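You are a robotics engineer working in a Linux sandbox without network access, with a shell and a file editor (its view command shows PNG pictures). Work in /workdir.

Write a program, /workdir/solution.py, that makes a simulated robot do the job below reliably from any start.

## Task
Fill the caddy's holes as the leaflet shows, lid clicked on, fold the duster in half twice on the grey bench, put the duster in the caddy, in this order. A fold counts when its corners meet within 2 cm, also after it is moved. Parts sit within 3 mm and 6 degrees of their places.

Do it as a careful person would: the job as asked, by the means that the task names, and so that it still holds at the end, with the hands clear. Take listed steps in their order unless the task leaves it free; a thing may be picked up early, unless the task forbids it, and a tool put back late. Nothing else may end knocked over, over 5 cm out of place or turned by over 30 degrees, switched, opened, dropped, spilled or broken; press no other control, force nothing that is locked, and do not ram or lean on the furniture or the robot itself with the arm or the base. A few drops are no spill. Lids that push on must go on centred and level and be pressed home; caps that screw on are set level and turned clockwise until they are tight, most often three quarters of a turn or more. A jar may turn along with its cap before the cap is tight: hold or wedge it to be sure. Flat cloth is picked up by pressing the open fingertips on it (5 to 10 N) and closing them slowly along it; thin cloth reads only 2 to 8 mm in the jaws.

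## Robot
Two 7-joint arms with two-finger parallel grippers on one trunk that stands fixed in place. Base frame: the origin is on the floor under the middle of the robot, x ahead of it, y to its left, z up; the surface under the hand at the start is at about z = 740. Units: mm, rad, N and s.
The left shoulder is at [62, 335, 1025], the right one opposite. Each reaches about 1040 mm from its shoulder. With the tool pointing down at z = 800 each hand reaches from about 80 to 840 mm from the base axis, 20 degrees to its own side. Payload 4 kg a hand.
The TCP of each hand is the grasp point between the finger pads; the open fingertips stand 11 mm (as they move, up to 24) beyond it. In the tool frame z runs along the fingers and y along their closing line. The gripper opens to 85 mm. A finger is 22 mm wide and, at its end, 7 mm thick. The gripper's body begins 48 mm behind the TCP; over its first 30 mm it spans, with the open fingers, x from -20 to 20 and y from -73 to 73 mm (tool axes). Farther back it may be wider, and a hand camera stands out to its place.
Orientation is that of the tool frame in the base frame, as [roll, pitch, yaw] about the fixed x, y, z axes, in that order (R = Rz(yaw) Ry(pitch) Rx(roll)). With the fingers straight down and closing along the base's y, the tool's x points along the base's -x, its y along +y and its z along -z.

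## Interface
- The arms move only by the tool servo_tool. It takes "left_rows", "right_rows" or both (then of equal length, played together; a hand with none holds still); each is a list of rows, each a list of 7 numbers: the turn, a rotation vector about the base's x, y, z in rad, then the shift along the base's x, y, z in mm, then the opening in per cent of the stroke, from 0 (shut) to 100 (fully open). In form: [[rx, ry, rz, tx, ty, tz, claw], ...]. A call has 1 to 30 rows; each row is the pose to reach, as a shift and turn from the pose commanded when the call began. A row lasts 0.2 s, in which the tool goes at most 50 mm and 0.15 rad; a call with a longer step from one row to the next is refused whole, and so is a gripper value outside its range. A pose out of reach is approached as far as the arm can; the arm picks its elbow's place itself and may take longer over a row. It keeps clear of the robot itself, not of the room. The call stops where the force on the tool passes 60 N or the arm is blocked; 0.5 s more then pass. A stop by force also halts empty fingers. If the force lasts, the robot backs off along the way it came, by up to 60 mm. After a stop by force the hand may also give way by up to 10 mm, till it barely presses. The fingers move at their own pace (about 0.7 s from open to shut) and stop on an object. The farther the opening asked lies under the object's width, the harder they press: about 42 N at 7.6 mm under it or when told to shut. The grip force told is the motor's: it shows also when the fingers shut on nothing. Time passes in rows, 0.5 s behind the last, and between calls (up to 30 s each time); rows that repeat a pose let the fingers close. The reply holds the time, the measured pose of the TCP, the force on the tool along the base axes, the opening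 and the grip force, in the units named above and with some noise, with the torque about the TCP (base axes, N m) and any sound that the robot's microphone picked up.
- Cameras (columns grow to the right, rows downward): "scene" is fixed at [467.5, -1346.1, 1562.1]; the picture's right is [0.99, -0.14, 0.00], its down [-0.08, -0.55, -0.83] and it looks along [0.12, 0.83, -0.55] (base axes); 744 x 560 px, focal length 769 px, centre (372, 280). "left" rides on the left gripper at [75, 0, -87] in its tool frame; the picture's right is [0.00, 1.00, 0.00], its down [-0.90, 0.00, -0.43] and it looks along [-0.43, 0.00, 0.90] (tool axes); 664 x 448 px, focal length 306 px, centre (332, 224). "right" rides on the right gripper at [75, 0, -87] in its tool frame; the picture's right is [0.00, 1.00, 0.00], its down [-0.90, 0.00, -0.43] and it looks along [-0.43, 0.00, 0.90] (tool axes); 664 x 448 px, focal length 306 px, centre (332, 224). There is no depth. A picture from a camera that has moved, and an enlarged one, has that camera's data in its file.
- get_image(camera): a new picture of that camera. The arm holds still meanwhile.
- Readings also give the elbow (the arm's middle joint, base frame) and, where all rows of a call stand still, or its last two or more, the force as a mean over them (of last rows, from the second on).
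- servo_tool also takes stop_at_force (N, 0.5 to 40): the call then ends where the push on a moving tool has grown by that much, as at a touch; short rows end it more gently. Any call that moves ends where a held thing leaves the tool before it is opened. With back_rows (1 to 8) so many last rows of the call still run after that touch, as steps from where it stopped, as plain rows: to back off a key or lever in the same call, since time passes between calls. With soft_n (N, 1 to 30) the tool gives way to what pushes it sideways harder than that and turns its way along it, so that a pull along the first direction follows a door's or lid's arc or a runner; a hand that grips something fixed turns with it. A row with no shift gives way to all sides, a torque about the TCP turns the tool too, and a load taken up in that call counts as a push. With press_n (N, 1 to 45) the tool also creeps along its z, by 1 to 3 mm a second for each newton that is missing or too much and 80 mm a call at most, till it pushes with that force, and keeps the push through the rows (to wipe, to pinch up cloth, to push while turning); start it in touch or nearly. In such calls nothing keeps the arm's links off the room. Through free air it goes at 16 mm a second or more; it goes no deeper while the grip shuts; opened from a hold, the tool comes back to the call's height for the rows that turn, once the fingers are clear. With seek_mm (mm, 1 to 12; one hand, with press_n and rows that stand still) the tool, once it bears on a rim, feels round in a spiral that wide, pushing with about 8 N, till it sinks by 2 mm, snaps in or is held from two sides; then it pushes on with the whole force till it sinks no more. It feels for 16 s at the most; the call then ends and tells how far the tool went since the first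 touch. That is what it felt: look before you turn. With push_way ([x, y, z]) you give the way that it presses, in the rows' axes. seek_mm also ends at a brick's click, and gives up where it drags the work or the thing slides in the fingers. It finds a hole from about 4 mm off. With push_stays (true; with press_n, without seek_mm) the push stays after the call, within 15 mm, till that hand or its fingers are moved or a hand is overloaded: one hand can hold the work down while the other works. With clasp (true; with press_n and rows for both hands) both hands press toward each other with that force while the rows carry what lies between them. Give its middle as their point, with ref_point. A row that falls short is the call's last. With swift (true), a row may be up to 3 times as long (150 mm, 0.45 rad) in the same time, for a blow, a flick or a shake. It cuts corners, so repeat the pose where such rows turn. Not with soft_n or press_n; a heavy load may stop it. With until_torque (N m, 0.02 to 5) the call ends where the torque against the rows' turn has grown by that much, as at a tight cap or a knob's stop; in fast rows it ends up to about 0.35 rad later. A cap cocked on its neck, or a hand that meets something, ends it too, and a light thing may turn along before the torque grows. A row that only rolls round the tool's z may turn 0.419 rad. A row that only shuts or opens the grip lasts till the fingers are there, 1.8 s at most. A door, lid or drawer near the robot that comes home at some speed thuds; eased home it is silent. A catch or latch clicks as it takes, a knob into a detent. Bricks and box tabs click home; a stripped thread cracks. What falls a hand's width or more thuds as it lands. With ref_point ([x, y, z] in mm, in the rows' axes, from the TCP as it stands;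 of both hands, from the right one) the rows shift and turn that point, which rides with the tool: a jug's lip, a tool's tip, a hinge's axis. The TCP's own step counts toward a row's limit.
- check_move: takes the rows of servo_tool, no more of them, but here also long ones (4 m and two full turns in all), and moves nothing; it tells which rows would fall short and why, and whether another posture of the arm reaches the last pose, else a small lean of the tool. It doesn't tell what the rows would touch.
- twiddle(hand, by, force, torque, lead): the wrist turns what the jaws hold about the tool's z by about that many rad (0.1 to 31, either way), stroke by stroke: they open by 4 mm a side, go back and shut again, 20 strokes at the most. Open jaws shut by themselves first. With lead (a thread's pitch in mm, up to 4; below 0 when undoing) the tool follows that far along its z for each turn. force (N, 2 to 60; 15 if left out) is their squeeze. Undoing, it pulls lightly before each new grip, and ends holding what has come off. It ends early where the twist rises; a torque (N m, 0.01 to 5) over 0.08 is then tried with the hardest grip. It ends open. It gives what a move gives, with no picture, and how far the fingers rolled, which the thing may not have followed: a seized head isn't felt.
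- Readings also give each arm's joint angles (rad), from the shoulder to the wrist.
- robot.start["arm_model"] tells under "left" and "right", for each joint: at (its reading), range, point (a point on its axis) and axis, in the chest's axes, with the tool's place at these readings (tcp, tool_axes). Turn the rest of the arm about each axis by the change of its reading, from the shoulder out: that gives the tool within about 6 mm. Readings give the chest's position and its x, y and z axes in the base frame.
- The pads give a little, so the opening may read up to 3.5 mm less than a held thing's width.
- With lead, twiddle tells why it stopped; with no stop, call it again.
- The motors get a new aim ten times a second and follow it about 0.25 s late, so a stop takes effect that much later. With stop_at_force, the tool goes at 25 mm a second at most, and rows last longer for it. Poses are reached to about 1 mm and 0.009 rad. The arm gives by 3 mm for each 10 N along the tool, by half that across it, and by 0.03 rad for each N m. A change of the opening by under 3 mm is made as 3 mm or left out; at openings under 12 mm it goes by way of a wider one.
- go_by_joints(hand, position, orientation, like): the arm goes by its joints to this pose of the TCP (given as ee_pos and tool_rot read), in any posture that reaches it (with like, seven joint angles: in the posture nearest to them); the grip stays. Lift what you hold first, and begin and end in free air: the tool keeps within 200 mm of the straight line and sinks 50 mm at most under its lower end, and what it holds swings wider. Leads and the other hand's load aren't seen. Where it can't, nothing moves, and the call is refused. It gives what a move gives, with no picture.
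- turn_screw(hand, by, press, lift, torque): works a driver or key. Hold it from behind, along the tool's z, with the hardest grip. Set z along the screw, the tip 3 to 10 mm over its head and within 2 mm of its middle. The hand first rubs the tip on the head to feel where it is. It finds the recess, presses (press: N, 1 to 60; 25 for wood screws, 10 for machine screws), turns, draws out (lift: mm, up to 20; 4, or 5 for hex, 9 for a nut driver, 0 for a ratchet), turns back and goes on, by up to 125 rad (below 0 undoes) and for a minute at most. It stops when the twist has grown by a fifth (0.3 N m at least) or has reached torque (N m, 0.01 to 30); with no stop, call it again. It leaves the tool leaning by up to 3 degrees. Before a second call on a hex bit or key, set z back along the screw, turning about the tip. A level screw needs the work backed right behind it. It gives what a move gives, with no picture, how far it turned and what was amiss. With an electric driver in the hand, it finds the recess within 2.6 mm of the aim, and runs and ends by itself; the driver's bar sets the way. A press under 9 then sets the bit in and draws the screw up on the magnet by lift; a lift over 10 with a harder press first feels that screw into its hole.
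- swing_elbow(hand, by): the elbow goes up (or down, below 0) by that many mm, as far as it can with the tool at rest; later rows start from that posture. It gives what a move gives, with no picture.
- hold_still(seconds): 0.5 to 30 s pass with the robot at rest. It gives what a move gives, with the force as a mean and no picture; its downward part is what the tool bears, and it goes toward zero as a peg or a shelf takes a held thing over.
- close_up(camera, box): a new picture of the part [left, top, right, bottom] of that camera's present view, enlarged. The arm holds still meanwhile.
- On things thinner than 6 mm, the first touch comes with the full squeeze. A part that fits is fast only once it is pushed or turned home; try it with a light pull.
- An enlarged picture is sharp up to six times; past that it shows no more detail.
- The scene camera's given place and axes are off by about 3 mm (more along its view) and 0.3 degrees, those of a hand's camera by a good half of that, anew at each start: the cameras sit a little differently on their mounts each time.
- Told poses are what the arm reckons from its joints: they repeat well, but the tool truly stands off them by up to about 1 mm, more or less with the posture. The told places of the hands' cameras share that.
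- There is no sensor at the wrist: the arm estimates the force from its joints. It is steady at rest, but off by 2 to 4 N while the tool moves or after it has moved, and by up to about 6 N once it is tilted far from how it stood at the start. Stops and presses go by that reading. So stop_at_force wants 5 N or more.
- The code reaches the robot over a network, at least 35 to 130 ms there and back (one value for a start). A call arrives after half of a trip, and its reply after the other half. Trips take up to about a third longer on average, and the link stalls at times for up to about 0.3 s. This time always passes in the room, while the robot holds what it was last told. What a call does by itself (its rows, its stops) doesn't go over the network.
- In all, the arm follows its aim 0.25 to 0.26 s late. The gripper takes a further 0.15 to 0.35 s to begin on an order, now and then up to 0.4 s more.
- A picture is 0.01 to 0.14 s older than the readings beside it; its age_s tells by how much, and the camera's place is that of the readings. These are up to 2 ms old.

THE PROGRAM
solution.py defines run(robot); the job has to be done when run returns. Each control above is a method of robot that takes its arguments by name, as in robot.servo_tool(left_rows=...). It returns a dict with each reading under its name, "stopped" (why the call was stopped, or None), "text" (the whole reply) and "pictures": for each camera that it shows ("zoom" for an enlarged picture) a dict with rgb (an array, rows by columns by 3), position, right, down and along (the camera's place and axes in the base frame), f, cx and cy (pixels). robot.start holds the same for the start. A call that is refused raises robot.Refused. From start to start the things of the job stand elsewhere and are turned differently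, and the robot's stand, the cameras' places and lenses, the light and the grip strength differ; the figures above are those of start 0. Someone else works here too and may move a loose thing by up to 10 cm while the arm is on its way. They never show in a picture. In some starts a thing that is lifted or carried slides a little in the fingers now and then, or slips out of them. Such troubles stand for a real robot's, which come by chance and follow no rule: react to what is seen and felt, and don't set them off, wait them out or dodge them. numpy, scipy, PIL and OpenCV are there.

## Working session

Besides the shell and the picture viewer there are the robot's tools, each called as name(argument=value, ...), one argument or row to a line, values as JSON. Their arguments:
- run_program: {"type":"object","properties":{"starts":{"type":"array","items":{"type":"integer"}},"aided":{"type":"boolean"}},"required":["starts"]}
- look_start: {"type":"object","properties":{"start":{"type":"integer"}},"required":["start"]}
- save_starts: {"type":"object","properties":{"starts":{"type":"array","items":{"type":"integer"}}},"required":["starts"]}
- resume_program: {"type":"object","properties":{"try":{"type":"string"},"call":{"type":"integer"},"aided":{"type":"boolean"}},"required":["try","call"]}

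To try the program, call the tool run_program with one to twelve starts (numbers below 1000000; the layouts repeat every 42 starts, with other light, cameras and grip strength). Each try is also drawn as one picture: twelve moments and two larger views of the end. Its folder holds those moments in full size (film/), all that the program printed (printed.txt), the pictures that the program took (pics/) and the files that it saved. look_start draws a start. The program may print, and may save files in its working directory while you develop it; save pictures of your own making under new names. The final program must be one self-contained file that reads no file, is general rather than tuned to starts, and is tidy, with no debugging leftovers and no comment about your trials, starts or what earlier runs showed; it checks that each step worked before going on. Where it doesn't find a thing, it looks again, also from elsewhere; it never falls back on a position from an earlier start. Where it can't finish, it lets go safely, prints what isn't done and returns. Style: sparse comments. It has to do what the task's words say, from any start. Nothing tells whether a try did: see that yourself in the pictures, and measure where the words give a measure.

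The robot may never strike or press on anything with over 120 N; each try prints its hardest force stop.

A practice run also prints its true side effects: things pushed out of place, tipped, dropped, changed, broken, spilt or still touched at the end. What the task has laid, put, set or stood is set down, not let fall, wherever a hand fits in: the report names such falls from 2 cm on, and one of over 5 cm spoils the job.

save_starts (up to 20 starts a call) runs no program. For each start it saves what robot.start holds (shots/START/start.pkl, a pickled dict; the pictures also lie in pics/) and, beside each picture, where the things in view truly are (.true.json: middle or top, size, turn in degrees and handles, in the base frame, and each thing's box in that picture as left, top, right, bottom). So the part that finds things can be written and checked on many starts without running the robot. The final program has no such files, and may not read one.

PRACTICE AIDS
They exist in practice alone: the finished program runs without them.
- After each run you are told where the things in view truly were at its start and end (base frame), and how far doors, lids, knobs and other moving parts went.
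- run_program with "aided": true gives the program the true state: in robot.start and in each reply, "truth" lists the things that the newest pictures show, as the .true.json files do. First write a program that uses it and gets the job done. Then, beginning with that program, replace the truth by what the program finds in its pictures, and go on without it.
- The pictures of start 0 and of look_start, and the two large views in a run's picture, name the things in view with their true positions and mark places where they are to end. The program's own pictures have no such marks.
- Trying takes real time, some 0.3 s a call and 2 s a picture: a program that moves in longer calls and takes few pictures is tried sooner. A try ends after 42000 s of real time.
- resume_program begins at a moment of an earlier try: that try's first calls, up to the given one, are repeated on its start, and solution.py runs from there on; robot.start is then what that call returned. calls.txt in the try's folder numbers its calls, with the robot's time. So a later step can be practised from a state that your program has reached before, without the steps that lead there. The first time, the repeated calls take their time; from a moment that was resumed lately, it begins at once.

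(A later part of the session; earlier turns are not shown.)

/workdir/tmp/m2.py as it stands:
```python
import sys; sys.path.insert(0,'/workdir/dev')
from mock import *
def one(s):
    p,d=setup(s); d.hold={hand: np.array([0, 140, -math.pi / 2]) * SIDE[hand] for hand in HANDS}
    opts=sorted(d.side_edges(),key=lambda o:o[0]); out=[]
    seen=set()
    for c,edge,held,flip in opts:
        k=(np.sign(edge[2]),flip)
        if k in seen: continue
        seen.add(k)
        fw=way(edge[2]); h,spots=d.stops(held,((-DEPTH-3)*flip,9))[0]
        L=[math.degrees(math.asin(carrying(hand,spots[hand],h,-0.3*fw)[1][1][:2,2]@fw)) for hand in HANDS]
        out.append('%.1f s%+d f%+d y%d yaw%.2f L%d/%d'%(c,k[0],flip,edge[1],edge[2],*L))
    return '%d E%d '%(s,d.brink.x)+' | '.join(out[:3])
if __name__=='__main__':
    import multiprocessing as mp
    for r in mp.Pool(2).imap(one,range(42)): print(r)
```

```bash
cd /workdir && cat src/g_brink.py
```

```text
PLATE_EDGE = 160.0
INSET = 14.0
OVERHANG = 16.0
DEPTH = 16.0
CORNER_OVERHANG = 26.0
CORNER_DEPTH = 26.0
QUARTER = np.array([0, 0, math.pi / 2])
FORWARD = np.array([1.0, 0.0])
Lane = collections.namedtuple("Lane", "cost y width tilt upright")


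def rolled(axes, angle):
    """A tool orientation with its fingertips swung away from the robot."""
    return turn([0, -angle, 0]) @ axes


class Brink:
    """Work at the bench's front edge, where a finger gets under all layers of the cloth that stands out over it.

    A step is the forward shift and the height of the nearer fingertip from a hand's point, and the hand's tilt.
    """

    def __init__(self, hands):
        self.hands, self.place, self.rig = hands, hands.place, hands.rig
        bench = self.place.bench
        self.x = bench[0] - BENCH_HALF[0] + bench[1] * bench[2]
        self.upright, self.points, self.insets, self.misses = {}, {}, {}, 0
        self.wide, self.narrow = (cheapest(self.lanes(width)) for width in (CLOTH, HALF))
        self.lane = self.narrow

    def sight_rim(self, views):
        """Takes the edge's exact place from the light rim along it."""
        xs, found = self.place.bench[0] - BENCH_HALF[0] + np.arange(-14, 20, 0.25), []
        for view in views:
            pixels = view.project(lattice(xs, np.arange(-200, 260, 10), [BENCH_Z]).reshape(len(xs), -1, 3))
            tones = sample(view.tones, pixels)[:, (sample(view.open, pixels) > 0.9).all(0)]
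            if tones.shape[1] > 15:
                light = np.median(tones[..., 0] + tones[..., 2], 1)
                ridge = light[12:-12] - np.maximum(light[:-24], light[24:])
                found += [xs[12 + ridge.argmax()] - 3.5] * bool(ridge.max() > 0.08)
        if len(found) == len(views):
            self.x = np.mean(found)

    def is_tight(self):
        return self.x < PLATE_EDGE + 85

    def pose(self, hand, step, width=2.0):
        forward, height, tilt = step
        if self.is_tight():  # the knuckle has to stay above the robot's plate
            floor = 35 * self.upright[hand][1, 2] ** 2 - 43.5
            tilt = min(tilt, max(0.4, (height - floor) / 50)) if width == STROKE else tilt
            height = max(height, floor + 50 * tilt)
        axes = rolled(self.upright[hand], tilt)
        tip = at(self.points[hand] + forward * FORWARD, BENCH_Z + height)
        return tip + width / 2 * rolled(np.eye(3), tilt)[:, 0] - fingertip(width) * axes[:, 2], axes

    def effort(self, hand, point, upright, step):
        """The cost of a step for a hand that stands so at this point, and the balls that it fills."""
        self.points, self.upright = {hand: np.array(point)}, {hand: upright}
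        pose = self.pose(hand, step)
        worst, balls = strain(hand, *pose), placed(hand_balls(70), *pose)
        return 50 * worst if worst > 1.1 else worst ** 4 + max(0, 15 - self.place.clearance(balls)) / 4, balls

    def lanes(self, width):
        """The places along the edge where both hands can take cloth of this width; cameras face inward where they fit."""
        for y, tilt in itertools.product(np.arange(-160, 241, 20), (0.5, 0.45, 0.4, 0.35)):
            room = self.place.room_on_bench(lattice(np.linspace(40, CLOTH - 10, 7), np.linspace(-width, width, 5) / 2) + [self.x, y]).min()
            cost = 12 * (0.5 - tilt) + abs(y) / 300 + (max(0, (35 if width == HALF else 15) - room) / 18) ** 2
            options = {hand: [] for hand in HANDS}
            for hand, wrist in itertools.product(HANDS, np.arange(-176, 600, 12)) if cost < 6 else ():
                tip = y + (width / 2 - INSET) * SIDE[hand]
                if abs(tip - wrist * SIDE[hand]) < 200:
                    slant = math.asin((tip - wrist * SIDE[hand]) / (WRIST_TO_TCP + fingertip(2)))
                    upright = leaning(SIDE[hand] * math.copysign(math.pi / 2, 200 - width), (0, slant))
                    effort, balls = self.effort(hand, (self.x, tip), upright, (-7, 5, tilt))
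                    options[hand] += [(effort + abs(slant) + 5 * slant ** 2, upright, balls)] * bool(effort < 4)
            for left, right in sorted(itertools.product(*options.values()), key=lambda pair: pair[0][0] + pair[1][0]):
                if gap(left[2], right[2]) > (14 if width > HALF else -5):
                    yield Lane(cost + left[0] + right[0], y, width, tilt, {"left": left[1], "right": right[1]})
                    break

    def splayed(self, span):
        """The upright stances in which the hands keep off each other with their fingertips so far apart."""
        return {hand: turn([-SIDE[hand] * max(0, 126 - span) / 500, 0, 0]) @ axes for hand, axes in self.lane.upright.items()}

    def pair_up(self, span=None):
        span = span or self.lane.width - 2 * INSET
        self.upright = self.splayed(span)
        self.points = {hand: np.array([self.x, self.lane.y + span / 2 * SIDE[hand]]) for hand in HANDS}

    def go(self, *steps, width=0.0, speed=70):
        routes = {hand: [self.pose(hand, step, max(width, 2)) for step in steps] for hand in self.points}
        self.rig.reach(routes, dict.fromkeys(routes, width), speed)

    def easy(self, forward, height, tilt):
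        """The step with the tilt nearest to this one that the arms reach with ease."""
        def cost(step):
            return abs(step[2] - tilt) + 2 * max(strain(hand, *self.pose(hand, step)) for hand in self.points) ** 6
        return min(((forward, height, other) for other in np.arange(-0.6, 0.61, 0.05)), key=cost)

    def face_to_face(self, width):
        """Brings the hands over the wide lane with their elbows out."""
        self.lane = self.wide if width == CLOTH else cheapest(self.lanes(width))
        self.pair_up()
        step = self.easy(40, 110, 0.2)
        self.hands.go({hand: (self.pose(hand, step)[0], tool_axes(-SIDE[hand])) for hand in HANDS}, 4)
        self.go(step, width=4, speed=185)
        for hand in HANDS:
            self.rig.unwind(hand, *self.pose(hand, step), plain_posture(hand, *self.pose(hand, step), 0.45))

    @contextlib.contextmanager
    def side_by_side(self):
        """Has the hands over the narrow lane with their wrists bent backward, which lets them tilt both ways there."""
        rig, self.lane = self.rig, self.narrow
        apart = {hand: (at((430, 230 * SIDE[hand]), 960), leaning(SIDE[hand] * math.pi / 2, 0.15 * FORWARD)) for hand in HANDS}
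        self.hands.go({hand: (pos, tool_axes(0.0)) for hand, (pos, _) in apart.items()}, 4)
        try:
            for hand, pose in apart.items():
                rig.unwind(hand, *pose, backhand_posture(hand, *pose, np.interp(self.x, (265, 365), (0.8, 0.55))))
            self.pair_up()
            self.go(self.easy(40, 110, 0.2), width=4, speed=185)
            yield
        finally:
            if rig.claw["left"] == 0:
                with contextlib.suppress(Failed):
                    self.pair_up()
                    self.go(self.easy(60, 120, 0.2), self.easy(200, 30, 0))
                rig.jaws(dict.fromkeys(HANDS, 40), 3)
            rig.follow({hand: [(at(rig.pos(hand), max(rig.pos(hand)[2], 860)), None), pose] for hand, pose in apart.items()})
            for (hand, (pos, _)), more in itertools.product(apart.items(), (0, 60, 120)):
                if rig.joints(hand)[5] < 0:
                    with contextlib.suppress(Failed):
                        rig.unwind(hand, pos + [more, more * SIDE[hand], more], tool_axes(0.0))

    def draw(self, corners, inset, overhang, stretch=0.0):
        """Slides the cloth with the shut fingertips until these corners of it stand out over the edge."""
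        rig, line = self.rig, corners["left"] - corners["right"]
        start = np.array([*np.mean(list(corners.values()), 0), wrap(bearing(line) - math.pi / 2), norm(line)])
        goal = np.array([self.x - overhang, self.lane.y, 0, np.clip(self.lane.width - 4, norm(line), norm(line) + stretch)])

        def poses(frame, height):
            spin, reach = turn(frame[2] * UP), frame[3] / 2 - 16
            return {hand: tip_pose(at(out_of(frame, (inset, reach * SIDE[hand])), BENCH_Z + height), spin @ rolled(axes, 0.15))
                    for hand, axes in self.splayed(2 * reach).items()}
        rig.reach({hand: [(at(rig.pos(hand), max(rig.pos(hand)[2], pos[2])), None), (pos, axes)]
                   for hand, (pos, axes) in poses(start, 45).items()}, dict.fromkeys(HANDS, 4))
        for height, speed in ((12, 80), (4, 14)):
            rig.follow({hand: [pose] for hand, pose in poses(start, height).items()}, speed=speed)
        rig.jaws(dict.fromkeys(HANDS, 4), **PRESS)
        sunk = {hand: rig.pos(hand)[2] - pos[2] for hand, (pos, _) in poses(start, 4).items()}
        rows = [poses(start + t * (goal - start), 4) for t in [*eased(3 + int(norm((goal - start) * [1, 1, 250, 1]) / 9)), 1]]
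        rig.play({hand: [(row[hand][0] + sunk[hand] * UP, row[hand][1], 4) for row in rows] for hand in HANDS}, **PRESS)
        self.hands.lift(HANDS, 40)

    def sight(self, hand, point, z, radius=70):
        return Outline([self.rig.peer(hand, at(point, z), radius)], point[:2], z, 300)

    def scoop(self, depth, path, tilt):
        """Raises the overhanging edge at the hands' points with the nearer fingers and shuts the others on it.

        The path gives the heights and the forward shifts of the place on the pads, so deep in the jaws, that meets the edge.
        """
        droop, rise = -path[0][0], path[0][-1]
        width = min(STROKE, (depth + droop + 4) / math.sin(tilt))
        forward, low = depth * math.sin(tilt), -depth * math.cos(tilt)
        self.go((forward - 22, 25, tilt), (forward - 14, low - droop / 2, tilt), (forward - 2, low - droop, tilt), width=width)
        rows = [((forward + np.interp(h, *path), low + h, tilt), width, width) for h in np.linspace(-droop, rise, 12)]
        (forward, height, _), count = rows[-1][0], int(width / 3.3)
        for row in range(count + 3):
            asked, now = np.interp((row + 1, row - 0.5), (0, count), (width, 0))
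            rows.append(((forward + max(0, 5 - now / 2), height + max(0, 3 - now / 4), tilt), max(now, 2), asked))
        for some in (rows[:12], rows[12:]):
            self.rig.play({hand: [(*self.pose(hand, step, now), asked) for step, now, asked in some] for hand in self.points})
        if max(map(self.rig.width, self.points)) > 8:
            self.rig.jaws(dict.fromkeys(self.points, 0), 4)
        note("scooped", list(map(self.rig.width, self.points)))
        if not all(0.5 < self.rig.width(hand) < 8 for hand in self.points):
            self.misses += 1
            self.go((forward + 6, height, tilt), width=30)
            self.go((-14, height - 10, tilt), (-20, height + 30, tilt), width=width)
            raise Failed("the duster's edge did not come into the jaws")
        self.misses = 0

    def overhang(self, outline, y):
        """The outermost point of the cloth in the way of a finger at y."""
        return np.array([outline.points[np.abs(outline.points[:, 1] - y) < 9, 0].min(initial=self.x + 30), y])

    def end_corners(self, x):
        return dict(zip(HANDS, corners_of(np.array([x, self.lane.y, math.pi]), self.lane.width - 4)))

    def draw_back(self, inset, overhang=OVERHANG):
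        """Slides overhanging cloth back onto the bench, pressing so far in from its edge."""
        self.draw({hand: corner[:2] for hand, corner in self.end_corners(self.x - overhang).items()}, inset, -35)

    def take_edge(self, corners, length, fold_side=None):
        """Draws two corners of the cloth out over the edge and takes them by their faces, keeping off the bulge of a fold.

        Gives the distance between the corners.
        """
        self.insets = {hand: (40.0 if hand == fold_side else INSET + 2) + 5 * (self.misses % 3) for hand in HANDS}
        overhang = OVERHANG + (0, 5, 2)[self.misses % 3]
        try:
            for _ in range(2):
                self.draw(corners, 50 if fold_side else 36, overhang, 35)
                cnote(self, "drawn")
                self.pair_up()
                self.go((-35, 25, self.lane.tilt), width=70, speed=120)
                for hand, corner in self.end_corners(self.x - overhang).items():
                    outline = self.sight(hand, corner, CLOTH_Z)
                    corners[hand] = outline.corner(corner, 40)
                    self.points[hand] = self.overhang(outline, corners[hand][1] - self.insets[hand] * SIDE[hand])
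                note("near", self.x, *self.points.values())
                width, overhangs = norm(corners["left"] - corners["right"]), all(x < self.x - 9 for x, _ in self.points.values())
                if overhangs and width > self.lane.width - (16 if fold_side else 10):
                    break
            if not overhangs or width < self.lane.width - (16 if fold_side else 30):
                raise Failed("the duster does not stand out flat over the edge")
            self.points = {hand: np.array([min(x, self.x - 11), y]) for hand, (x, y) in self.points.items()}
            span = self.points["left"][1] - self.points["right"][1]
            self.upright = self.splayed(span)
            self.scoop(DEPTH, ((-14, 0, 14, 18), (-2, 0, 1, 4)), self.lane.tilt)
        except Failed:
            self.draw_back(length - 60)
            raise
        self.pair_up(span)
        self.go((-5, 80, 0.3), (-20, 180, 0.05), (30, 155, 0), speed=90)
        self.hands.check_hold(HANDS)
        for hand in HANDS:
            if self.lane is not self.narrow and self.rig.joints(hand)[2] > 0:  # the elbow has swung inward
                self.place.straighten(hand, 0)
        cnote(self, "high")
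        return width

    def lay_on(self, length, leader):
        """Lays the held end of a strip on its other end, the leading hand's corner most exactly."""
        span, far = self.points["left"][1] - self.points["right"][1], np.array([self.x + length - 140, self.lane.y, 0])
        corners = {hand: self.sight(hand, corner, CLOTH_Z, 90).corner(corner, 55) for hand, corner in zip(HANDS[::-1], corners_of(far, HALF))}
        note("far", *corners.values())
        side = corners[leader][1] - self.insets[leader] * SIDE[leader]
        self.points = {hand: np.array([corners[hand][0] - DEPTH - 11, side + (hand != leader) * span * SIDE[hand]]) for hand in HANDS}
        tilt = self.easy(25, 40, -0.6)[2]
        self.go(self.easy(-65, 110, -0.3), (-20, 55, tilt), (0, 20, tilt))
        dev_held(self.hands)
        self.hands.release(HANDS, FORWARD, DEPTH)

    def corner_stands(self, hand):
        """Where along the edge and how slanted a hand can take the corner of a packet, as (cost, hand, y, slant)."""
        for y, slant in lattice(self.narrow.y + np.arange(-160, 161, 20), np.arange(-4, 5) / 10):
            room = self.place.room_on_bench(lattice(self.x + np.array([135, 180]), [y])).min()
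            effort = self.effort(hand, (self.x, y), leaning(-SIDE[hand] * math.pi / 2, (0, slant)), (10, 32, 0.5))[0]
            yield 2 * effort + 8 * abs(slant) + abs(y - self.narrow.y) / 200 + max(0, 130 - room) / 8, hand, y, slant

    def present(self, corner, y):
        """Turns the packet under the open fingertips until this corner of it stands out over the edge."""
        rig, hands = self.rig, self.hands
        start = ahead(corner, -92)
        goal = np.array([self.x - CORNER_OVERHANG + 92, y, start[2] + wrap(math.pi - start[2])])
        (hand, (_, axes)), = hands.alight(start + QUARTER, goal + QUARTER, STROKE, 4).items()
        offset, turned = rig.pos(hand) - at(start, 0), goal + [45, 0, 0]
        rows = [start + t * (turned - start) for t in eased(30)] + [turned + t * (goal - turned) for t in [*eased(8), 1]]
        spins = [turn((row[2] - start[2]) * UP) for row in rows]
        rig.play({hand: [(at(row, 0) + spin @ offset, spin @ axes, STROKE) for row, spin in zip(rows, spins)]}, **PRESS)
        hands.lift([hand], 120)

    def take_corner(self, hand, y, slant):
        """Takes the overhanging corner of the packet, all layers of it, and lifts it until the packet hangs."""
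        self.upright = {hand: leaning(-SIDE[hand] * math.pi / 2, (0, slant))}
        self.points = {hand: np.array([self.x - CORNER_OVERHANG, y])}
        high = self.pose(hand, (30, 150, 0.5), STROKE)
        self.place.park(OTHER[hand])
        self.rig.unwind(hand, *high, plain_posture(hand, *high, 0.3))
        self.go((-15, 35, 0.5), width=STROKE, speed=120)
        outline = self.sight(hand, self.points[hand] + 20 * FORWARD, CLOTH_Z + 1, 90)
        near = outline.points[np.linalg.norm(outline.points - self.points[hand], axis=1) < 60]
        if abs(near[:, 0].min(initial=self.x) - self.x + CORNER_OVERHANG) > 12:
            raise Failed("the duster does not stand out over the edge")
        self.points[hand] = np.array([near[:, 0].min(), ((near @ [-1, 1]).max() - (near @ [-1, -1]).max()) / 2])
        note("corner", self.x, self.points[hand])
        self.scoop(CORNER_DEPTH, ((-16, 0, 20, 36), (-2, 0, 2, 9)), 0.5)
        dev_held(self.hands)
        self.points[hand][0] = self.x
        self.go((15, 80, 0.3), self.easy(70, 170, 0.1), self.easy(110, 270, 0), speed=90)
        self.hands.check_hold([hand])
```

```bash
cd /workdir && cat src/e_outline.py dev/aids.py dev/build.py tmp/stub_full.py tmp/m2.py tmp/m1.py
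```

```text
CLOTH = 312.0
HALF = CLOTH / 2
CLOTH_Z = BENCH_Z + 1.5
RIDGE = 39.0
Tip = collections.namedtuple("Tip", "point outward doubt index")


def contrasts(view, pixels, fine, wide):
    """How much the light changes from pixel to pixel of a grid, across and along the lines that it shows."""
    gx, gy = np.gradient(cv2.GaussianBlur(sample(view.log[..., 1], pixels), (0, 0), fine))
    xx, xy, yy = (cv2.GaussianBlur(product, (0, 0), wide) for product in (gx * gx, gx * gy, gy * gy))
    return [np.sqrt(np.maximum(xx + yy + sign * np.hypot(xx - yy, 2 * xy), 0) / 2) for sign in (1, -1)]


def corner_gap(view, corner, z):
    """How far apart the corners of the layers lie that a close view shows round a corner (x, y, outward)."""
    steps = np.arange(-30, 60, 0.25)
    pixels = view.project(out_of(corner + [0, 0, 0.75 * math.pi], lattice(steps, steps, [z]))).reshape(len(steps), -1, 2)
    cloth = cv2.GaussianBlur(sample(view.yellow().astype(np.float32), pixels), (0, 0), 2) > 0.5
    if cloth.mean() < 0.1:
        return math.inf
    strong, weak = contrasts(view, pixels, 0.7, 3)
    marks = ndimage.label(strong - weak > 1.5 * np.median(weak[cloth]) + 0.0005)[0]
    hems = (marks > 0) & (np.bincount(marks.ravel())[marks] > 20)
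    fields = ndimage.label(ndimage.distance_transform_edt(cloth & ~hems) > 12)[0]
    top = steps[np.argwhere(fields == np.bincount(fields[fields > 0], minlength=1).argmax())]
    points, fullness = steps[np.argwhere(cloth)], cv2.GaussianBlur(cloth.astype(np.float32), (0, 0), 9)[cloth]
    foremost = points[points.sum(1).argmin()]
    beside = points[(fullness < 0.395) & (np.linalg.norm(points - foremost, axis=1) < 42)]
    tips = np.array([top[top.sum(1).argmin()] - 4, foremost, *beside])
    return np.linalg.norm(tips[:, None] - tips, axis=2).max()


class Outline:
    """The duster's outline on the bench: anticlockwise points 2 mm apart round what all views show as yellow."""

    def __init__(self, views, middle, z=CLOTH_Z, least=3000):
        steps = np.arange(-380, 380.0)
        places = at(middle, z) + np.dstack([*np.meshgrid(steps, steps), np.zeros((len(steps),) * 2)])
        pixels = [view.project(places).astype(np.float32) for view in views]
        seen = np.array([cv2.remap(view.open, p, None, cv2.INTER_LINEAR) > 0.99 for view, p in zip(views, pixels)])
        self.masks = [view.yellow().astype(np.float32) for view in views]
        yellow = np.array([cv2.remap(mask, p, None, cv2.INTER_LINEAR) for mask, p in zip(self.masks, pixels)])
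        cover = cv2.GaussianBlur(np.where(seen, yellow, 1).min(0) * seen.any(0), (0, 0), 1.5) > 0.5
        contours = cv2.findContours(cover.astype(np.uint8), cv2.RETR_EXTERNAL, cv2.CHAIN_APPROX_NONE)[0]
        if not contours or max(map(cv2.contourArea, contours)) < least:
            raise Failed("the duster is not in sight")
        columns, rows = max(contours, key=cv2.contourArea)[::-1, 0].T
        self.views = views
        self.whole = ndimage.minimum_filter(seen.any(0), 9, mode="constant")[rows, columns].all()
        rough = ndimage.gaussian_filter1d(places[rows, columns, :2], 1.5, axis=0, mode="wrap")
        run = np.r_[0, np.cumsum(np.linalg.norm(np.diff(rough, axis=0), axis=1))]
        self.points = np.stack([np.interp(np.arange(0, run[-1], 2), run, axis) for axis in rough.T], 1)
        moments = cv2.moments(self.points.astype(np.float32))
        self.area, self.lies_open = moments["m00"], moments["m00"] > 0.52 * CLOTH ** 2
        self.middle = np.array([moments["m10"], moments["m01"]]) / self.area

    def arm(self, index, first, last):
        """A point, the direction and the roughness of the stretch from first to last millimetre after a point."""
        some = self.points.take(index + np.arange(first // 2, last // 2, np.sign(last - first)), 0, mode="wrap")
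        _, spread, directions = np.linalg.svd(some - some.mean(0), full_matrices=False)
        return some.mean(0), directions[0] * np.sign(directions[0] @ (some[-1] - some[0])), spread[1] / math.sqrt(len(some))

    def spill(self, index):
        """How far the views show the cloth beyond the outline round a point: little where its edge lies on the bench."""
        near = self.points.take(index + np.arange(-30, 31), 0, mode="wrap")
        fringe = near[:, None] - across(np.gradient(near, axis=0).T).T[:, None] * np.arange(0.5, 8, 0.5)[:, None]
        fringe = np.dstack([fringe, np.full(fringe.shape[:2], CLOTH_Z)])
        return sum(sample(mask, view.project(fringe)).sum(1).mean() for mask, view in zip(self.masks, self.views))

    def tip(self, index):
        """A point of the outline, with the doubt that it is a flat corner: about 1 for a sure one, 3 for an even chance."""
        point, angles = self.points[index], []
        for reach in (100, 44):
            (_, back, rough), (_, ahead, rougher) = self.arm(index, -4, -reach), self.arm(index, 4, reach)
            angles.append(((bearing(back) - bearing(ahead)) % (2 * math.pi), max(rough, rougher)))
        (wide, roughness), (angle, _) = angles
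        outward = bearing(-back - ahead)
        fan = [at(point - r * way(outward + a * angle), CLOTH_Z) for r in range(14, 60, 4) for a in np.linspace(-0.35, 0.35, 7)]
        doubt = 0.8 * abs(wide - math.pi / 2) + 0.3 * abs(angle - math.pi / 2) + 0.2 * roughness
        shading = np.mean([sample(cv2.GaussianBlur(view.tones[..., 2], (0, 0), 1.2), view.project(fan)).std() for view in self.views])
        return Tip(point, outward, doubt + 0.25 * self.spill(index) + 9 * min(shading, 0.2), index)

    def depth(self, point):
        return cv2.pointPolygonTest(self.points.astype(np.float32), tuple(map(float, point[:2])), True)

    def tips(self):
        before, after = (np.roll(self.points, k, 0) - self.points for k in (9, -9))
        angles = (np.arctan2(*before.T[::-1]) - np.arctan2(*after.T[::-1])) % (2 * math.pi)
        return [self.tip(i) for i in np.flatnonzero((angles < 2.5) & (angles == ndimage.minimum_filter1d(angles, 21, mode="wrap")))]

    def corner(self, near, within):
        """The point that stands out most round a corner of about this place and direction."""
        close = np.linalg.norm(self.points - near[:2], axis=1) < within + 25
        point = self.points[np.argmax(np.where(close, self.points @ way(near[2]), -math.inf))]
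        if norm(point - near[:2]) > within:
            raise Failed("the duster's corner is not where it should be")
        return point

    def dog_ears(self, corners):
        """The middles of the blunt ends of those corners whose tips are turned in."""
        for near in corners:
            corner = at(self.corner(near, 60), near[2])
            along, side = into(corner, self.points)
            side = side[(np.abs(along) < 9) & (np.abs(side) < 45)]
            note("breadth", np.ptp(side))
            if np.ptp(side) > 31:
                yield at(out_of(corner, (0, (side.min() + side.max()) / 2)), corner[2])

    def box(self, yaw):
        """The frame, turned nearly by yaw, and the size of the tightest rectangle."""
        yaw += wrap(math.radians(cv2.minAreaRect(self.points.astype(np.float32))[2]) - yaw, math.pi / 2)
        local = np.array(into(np.array([0, 0, yaw]), self.points))
        note("box", np.ptp(local, axis=1), self.area / np.ptp(local, axis=1).prod())
        return at(out_of(np.array([0, 0, yaw]), (local.min(1) + local.max(1)) / 2), yaw), np.ptp(local, axis=1)
import time as _time, pickle as _pickle
np.set_printoptions(precision=1,suppress=True,linewidth=200)
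def truth(rig,name):
    for t in rig.state.get('truth') or []:
        if t['name']==name: return t
def corners(rig):
    t=truth(rig,'duster')
    return None if t is None else np.array(t['own_corners'])
def zoom_scene(rig,p,r=250):
    v=View(rig.robot.start['pictures']['scene']) if 'scene' in rig.robot.start['pictures'] else View(_pickle.load(open('/workdir/shots/%d/start.pkl'%(startno()%42),'rb'))['pictures']['scene'])
    rig._sv=v
    c=v.project(p); s=r*v.f/norm(p-v.origin)
    return rig.look('scene',[max(0,c[0]-s*1.33),max(0,c[1]-s),min(744,c[0]+s*1.33),min(560,c[1]+s)])
def show(rig,tag):
    t=truth(rig,'duster')
    print(tag,'t=%.0f'%rig.state['clock'],'real %.0f'%(_time.time()-_T0),'w',rig.width('left'),rig.width('right'),None if t is None else (np.array(t['own_corners']).astype(int).tolist(),t['lies_open'],{k:v for k,v in t.items() if k not in('name','centre','corners','own_corners','lies_open','box')}),rig.state['stopped'] or '')
_T0=_time.time()
_RIG=[None]
def note(*a):
    r=_RIG[0]
    s=' '.join(('%.2f'%x if isinstance(x,float) else np.array2string(x,precision=2 if abs(x).max()<20 else 1) if isinstance(x,np.ndarray) and x.size else str(x)) for x in a).replace('\n','')
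    if r is None: print(s); return
    with open('notes.txt','a') as f: f.write('[%d t%.0f] %s\n'%(getattr(r,'_n',0),r.state.get('clock',0),s))
_STD=('clock','left_','right_','chest','left joints','right joints','taken')
_call0=Rig.call
def _call(self,name,**a):
    _RIG[0]=self; self._n=getattr(self,'_n',0)+1; t0=_time.time()
    try: r=_call0(self,name,**a)
    except Exception as e:
        note('REFUSED',name,str(e.__cause__)[:300]); raise
    extra=' | '.join(l for l in r['text'].split('\n') if not l.startswith(_STD) and 'times; it has' not in l and not (l.startswith('hardest press') and l==getattr(self,'_hp',None)))
    for l in r['text'].split('\n'):
        if l.startswith('hardest press'): self._hp=l
    hs=[h for h in HANDS if h+'_rows' in a or a.get('hand')==h]
    with open('trace.txt','a') as f:
        f.write('%d t%.1f (%.0fs) %s %s '%(self._n,self.state['clock'],_time.time()-_T0,name,{k:(len(v) if k.endswith('_rows') and isinstance(v,list) else v) for k,v in a.items()}))
        for h in hs:
            hd,ln=split_axes(self.axes(h)); f.write('%s %s hd%.0f lean%s w%.1f F%s J%s '%(h[0],self.pos(h),math.degrees(hd),np.round(np.degrees(ln)),self.width(h),self.force(h),np.array(self.state[h+'_joint angles'])))
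        t=truth(self,'duster')
        if t and hs: f.write(' C%s'%np.array(t['own_corners']).astype(int).tolist())
        f.write(' '+extra+'\n')
    if extra and 'changed by as much as was asked' not in extra and not (extra.startswith('stops so far') and '|' not in extra): note('  >>',extra[:260])
    if 'camera' in a:
        c=a['camera']
        with open('views.pkl','ab') as f: _pickle.dump((self._n,c,(self.pos(c),self.axes(c),self.width(c),self.mount[c]) if c in HANDS else None,self.cast.get(c),{k:v for k,v in self.state.items() if k not in('pictures','text','arm_model')}),f)
    return r
Rig.call=_call
def checkpoint(place,tag,extra=None):
    r=place.rig
    _pickle.dump(dict(n=r._n,extra=extra,sig=np.r_[r.pos('left'),r.pos('right'),r.state['clock']],lens={h:__import__('types').SimpleNamespace(size=v.size,f=v.f,centre=v.centre) for h,v in r.lens.items()},claw=r.claw,mount=r.mount,cast=r.cast,place={k:v for k,v in place.__dict__.items() if k!='rig'}),open('cp_%s.pkl'%tag,'wb'))
    note('CHECKPOINT',tag)
TN={'can':'blue polish can','lid':'can lid','stick':'white lime stick','bar':'red rouge bar','brush':'dabbing brush'}
def true_hold(rig,hand,name,origin,axes):
    t=truth(rig,TN[name])
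    if not t: return ''
    d=np.array(t['centre'])-origin-SIZES[name][1]/2*axes[:,2]
    return 'TRUE(tool) %s tilt %s pitch %.1f'%(rig.axes(hand).T@d,t['tilt'],rig.axes(hand)[2,0])
def restore(robot):
    import glob
    for f in sorted(glob.glob('/workdir/runs/*/cp_*.pkl'))[::-1]:
        d=_pickle.load(open(f,'rb'))
        if 'sig' in d and abs(np.array(d['sig'])-np.r_[robot.start['left_ee_pos'],robot.start['right_ee_pos'],robot.start['clock']]).max()<2.5:
            r=Rig(robot); r.claw,r.mount,r.cast,r.lens,r._n=d['claw'],d['mount'],d['cast'],d['lens'],d['n']
            p=Workplace(r); p.__dict__.update(d['place']); p.extra=d.get('extra'); _RIG[0]=r; note('restored',f); return p
def cnote(c,tag):
    t=truth(c.rig,'duster'); k=np.array(t['own_corners'])
    note(tag,k.astype(int).tolist(),'sides',[int(norm(k[i]-k[i-1])) for i in range(4)],'open',t['lies_open'],'top',t['top_z'],'w',c.rig.width('left'),c.rig.width('right'))
def startno():
    import os,re
    return int(re.search(r'start(\d+)',os.getcwd()).group(1))

def tipinfo(rig,t):
    k=corners(rig); d=np.linalg.norm(k[:,:2]-t[:2],axis=1); j=int(d.argmin())
    return (j,int(d[j]))
def expno():
    n=int(open('/workdir/tmp/exp').read()); open('/workdir/tmp/exp','w').write(str(n+1)); return n
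def true_gap(rig,folds):
    k=corners(rig); D=np.linalg.norm(k[:,None]-k,axis=2)
    return float(D.max() if folds==2 else min(max(D[0,1],D[2,3]),max(D[0,3],D[1,2])))
class Enough(Exception): pass
def dev_neat(d,outline,frame,size):
    rig=d.rig; d.count=getattr(d,'count',0)+1; tray=d.place.ground(frame)!=BENCH_Z
    checkpoint(d.place,'f%d_%d'%(d.folds+tray,d.count),{k:v for k,v in d.__dict__.items() if k in('middle','folds','open_way')})
    g=true_gap(rig,d.folds) if d.folds else 0
    note('NEAT',d.folds+tray,size,float(outline.area/size.prod()),True,'gap',g)
    print('%d:%s'%(d.folds+tray,'%d'%g if d.folds else '%.2f'%(outline.area/CLOTH**2)),end=' ')
    if d.folds+tray<3 and (_time.time()-_T0>DEV_LIMIT+600*(d.folds>0 and g<20) ): raise Enough()
def dev_gap(d,corner,z,est):
    note('SEEN',d.folds,corner,z,est,true_gap(d.rig,d.folds)); print('(%.0f)'%est,end=' ')
def dev_filled(place):
    print('filled',end=' | '); checkpoint(place,'filled')
DEV_LIMIT=6500
import builtins as _b
def print(*a,**k):
    if not (a and 'trying again' in str(a[0])): _b.print(*a,**k)
def dev_held(h):
    for hd in HANDS:
        if h.rig.claw[hd]<3: h.rig.peer(hd,h.tip(hd),50)
    cnote(h,'HELD %s %s'%(h.tip('left'),h.tip('right')))
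def dev_trouble(d,t):
    note('TROUBLE',t); d.troubles=getattr(d,'troubles',[])+[str(t)]
    if len(d.troubles)>7 and len(set(d.troubles[-8:]))==1: raise Enough()
def tz(rig,name):
    t=truth(rig,TN[name]); return t and (t['centre'][2],t.get('tilt'))
def dev_passes(d,o,chosen=None):
    T=o.tips(); d.kinds={'C':list(d.corner_pairs(o,T)),'H':d.hem_pairs(o,T)}
    if chosen is not None and chosen.spots:
        k=[k for k,v in d.kinds.items() if any(np.allclose(p.start,chosen.start) for p in v)][0]; print(k,end=' ')
        note('KINDS',k,*['%s %.1f'%(k,min([p.cost for p in v],default=99)) for k,v in d.kinds.items()])
def dev_say(t): print(t,end=' '); note('SAY',t)
def dev_glance(d,o,hand):
    d.rig.peer(hand,at(o.middle,CLOTH_Z),230)
    cnote(d,'LOOK 0 area %.2f GLANCE'%(o.area/CLOTH**2)); print('%.2f'%(o.area/CLOTH**2),end=' ')
import glob,re,ast,sys
head='''"""Fills the caddy, then spreads the duster, folds it in half twice and lays it in the caddy's tray."""\n'''
parts=[]
for f in sorted(glob.glob('/workdir/src/*.py')):
    L=[l for l in open(f).read().rstrip('\n').split('\n') if not re.match(r'\s*(note|cnote|zoom_scene|dev_\w+)\(',l) and ' and note(' not in l and ' and dev_' not in l]
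    parts.append('\n'.join(L)+'\n')
s=head+'\n\n'.join(parts)
tree=ast.parse(s)
assert not re.search(r'note\(|truth|dev_|tipinfo|RNG|open\(|zoom_scene',s)
< truncated lines 238-286 >
... time
env.dev_glance=env.dev_held=lambda *a:None
BX=[0]
class FO:
    def __init__(s,p): s.points=np.array([[BX[0]-24,p[1]+k] for k in range(-60,60,4)])
    def corner(s,c,w): return c[:2]
    def dog_ears(s,c): return EARS
EARS=[]
def one(s):
    t0=time.time(); p,d=setup(s); stage='lay'; t1=time.time()-t0; b=d.brink; r=p.rig.robot; W=[]; J=[]
    BX[0]=b.x; b.sight=lambda h,p,*a:FO(p)
    def nx(): W.append(r.worst); r.worst=0; J.append(getattr(r,'j1',9)); r.j1=9; d.hands.go({hand: d.lookout(hand, d.middle) for hand in HANDS}, STROKE)
    EARS.clear()
    try:
        o=outline_of(rect(d.square,156,156)); d.middle=d.square[:2]; nx(); tri=outline_of(out_of(d.far_edge,[(20,220),(-200,0),(20,-220)])); rope=outline_of(rect(d.far_edge,30,150)); lone=lambda:outline_of(out_of(d.diagonal(d.hands.shut()[0]),[(30,0),(-300,60),(-380,0),(-300,-60)])); kite=lambda:outline_of(out_of(d.far_edge,[(20,140*SIDE[d.hands.shut()[0]]),(-255,110*SIDE[d.hands.shut()[0]]),(-200,-20*SIDE[d.hands.shut()[0]]),(20,-50*SIDE[d.hands.shut()[0]])])); nar=outline_of(rect(ahead(d.far_edge,-120),137,137)); Q=[rope,lone,kite,nar,o]; env.Outline=lambda *a:Q.pop(0)() if callable(Q[0]) else Q.pop(0); d.hands.stretch=lambda m:(330 if len(Q)>3 else 260); d.lay_out(o); assert len(Q)==1,len(Q); stage='narrow'; nx(); d.open_out(nar,nar); assert d.narrowed; nx(); stage='turn'; tall=outline_of(rect(d.square+[20,0,0],156,137)); n0=len(LOG); d.open_out(tall,tall); assert not Q,len(Q); TP=[l.split('|')[1][:22]+l[7:13] for l in LOG[n0:] if l.startswith('PASS')]; nx()
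        stage='ear'; EARS.append(1); d.open_out(o,o); EARS.clear(); nx(); stage='nip'
        for c in corners_of(ahead(d.square,-HALF+30)+[0,0,math.pi],300): d.hands.nip(c+QUARTER); nx()
        stage='fold1'; d.open_out(o,o); assert d.folds; stage='fold2'; nx()
        d.fold_again({h:d.middle+[-156,78*SIDE[h]] for h in HANDS},312); stage='stow'; nx()
        b.sight=lambda h,p,*a:FO(p); d.stow(np.array([b.x+165,b.narrow.y+78*np.sign(d.open_way),d.open_way])); stage='ok %s'%TP; nx()
    except (Failed,AssertionError) as e: import traceback; stage+=' '+' '.join('%s:%d'%(f.name,f.lineno) for f in traceback.extract_tb(e.__traceback__)[2:])+str([l for l in LOG if l[:6]=='X fold'][-1:])+' '+' | '.join([l for l in LOG if 'FAULT' in l or 'ROUTE' in l][-2:])
    X=[l[7:] for l in LOG if l.startswith('X')][1:]
    L=lambda l:'%.1f y%d t%.2f s%s'%(l.cost,l.y,l.tilt,','.join('%.2f'%a[1,2] for a in l.upright.values()))
    return '%d E%d y%d %s %s w%s'%(s,b.x,b.narrow.y,'j1 %.2f:%d'%(min(J[1:]+[9]),np.argmin(J[1:]+[9])),stage,np.array(W[1:]))+''.join('@  '+l for l in LOG if l.startswith('HARD') and len(sys.argv)>1)
if __name__=='__main__':
    import multiprocessing as mp
    for r in mp.Pool(2).imap(one,[int(a) for a in sys.argv[1:]] or range(42)): print('\n'.join(' '.join(l.split())[:260] for l in r.split('@')))
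```

```bash
cd /workdir && ls runs | tail -30; ls runs/105_start464 2>/dev/null; ls keep; df -h . | tail -1; cat tmp/t.py; cat dev/ed.py
```

```text
101_start308
101_start309
101_start310
101_start311
102_start105
103_start105
104_start421
104_start422
104_start429
104_start434
104_start435
104_start436
104_start437
104_start440
104_start444
104_start453
104_start455
104_start458
105_start462
105_start464
105_start465
105_start466
105_start469
105_start470
105_start477
105_start480
105_start486
105_start488
105_start493
105_start495
calls.txt
cp_f0_1.pkl
cp_f0_10.pkl
cp_f0_11.pkl
cp_f0_13.pkl
cp_f0_14.pkl
cp_f0_15.pkl
cp_f0_16.pkl
cp_f0_17.pkl
cp_f0_18.pkl
cp_f0_19.pkl
cp_f0_2.pkl
cp_f0_20.pkl
cp_f0_22.pkl
cp_f0_3.pkl
cp_f0_4.pkl
cp_f0_8.pkl
cp_f0_9.pkl
cp_f1_12.pkl
cp_f1_21.pkl
cp_f1_5.pkl
cp_f2_6.pkl
cp_f3_7.pkl
cp_filled.pkl
film
film.png
notes.txt
pics
printed.txt
solution.py
trace.txt
views.pkl
084_start25.pkl
084_start26.pkl
084_start32.pkl
084_start33.pkl
084_start34.pkl
084_start35.pkl
084_start37.pkl
084_start38.pkl
084_start43.pkl
084_start45.pkl
084_start60.pkl
094_100.tar
094_101.tar
094_104.tar
094_105.tar
094_108.tar
094_25.tar
094_26.tar
094_31.tar
094_32.tar
094_33.tar
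094_34.tar
094_36.tar
095_100.tar
095_101.tar
095_104.tar
095_105.tar
095_25.tar
095_26.tar
095_3.tar
095_31.tar
095_32.tar
095_33.tar
095_34.tar
095_36.tar
096_100.tar
096_101.tar
096_104.tar
096_105.tar
096_25.tar
096_26.tar
096_3.tar
096_31.tar
096_32.tar
096_33.tar
096_34.tar
096_36.tar
097_211.tar
097_213.tar
097_219.tar
097_228.tar
097_230.tar
097_231.tar
097_234.tar
097_236.tar
097_241.tar
097_243.tar
097_246.tar
097_249.tar
104.tar
105.tar
surveys.pkl
/dev/vda        252G   12G   70G  15% /
import sys,re; sys.path.insert(0,'/workdir/dev')
from env import *
# close views of the looks of given area or more
ims=[]; least=float(sys.argv[3])
for run in sys.argv[4:]:
    run,*rng=run.split(':'); a,b=map(int,rng[0].split('-')) if rng else (0,9999)
    for l in open(f'runs/{run}/notes.txt'):
        m=re.match(r'\[(\d+) t\d+\] LOOK (\d) area (\S+) \[',l)
        if m and float(m[3])>=least and a<=int(m[1])<=b:
            n=int(m[1]); v=runview(run,n-1); t=[t for t in v.state['truth'] if t['name']=='duster'][0]; c=t['centre']; r=200
            s=np.linspace(r,-r,520); P=at(c,742)+np.dstack([*np.meshgrid(s,s,indexing='ij'),np.zeros((520,520))])
            im=cv2.remap(v.rgb,v.project(P).astype(np.float32),None,cv2.INTER_CUBIC)
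            for i,k in enumerate(t['own_corners']):
                q=v.on_level(v.project(np.array(k)),742); cv2.circle(im,(int(260-(q[1]-c[1])*260/r),int(260-(q[0]-c[0])*260/r)),6,[(255,0,0),(0,160,0),(0,0,255),(255,255,255)][i],-1)
            cv2.putText(im,'%s %d %s:%s'%(run.replace('start',''),n,m[2],m[3]),(4,28),0,1.0,(255,0,255),2); ims.append(im)
sheet(ims,int(sys.argv[1]),int(sys.argv[2]))
def sub(f,a,b,n=1):
    import glob
    if len(f)==1: f=glob.glob('/workdir/src/%s_*.py'%f)[0]
    s=open(f).read(); assert a in s,(f,a); open(f,'w').write(s.replace(a,b,n))
def between(f,a,b,new):
    import glob
    if len(f)==1: f=glob.glob('/workdir/src/%s_*.py'%f)[0]
    s=open(f).read(); i=s.index(a); j=s.index(b,i) if b else len(s); open(f,'w').write(s[:i]+new+s[j:])
```

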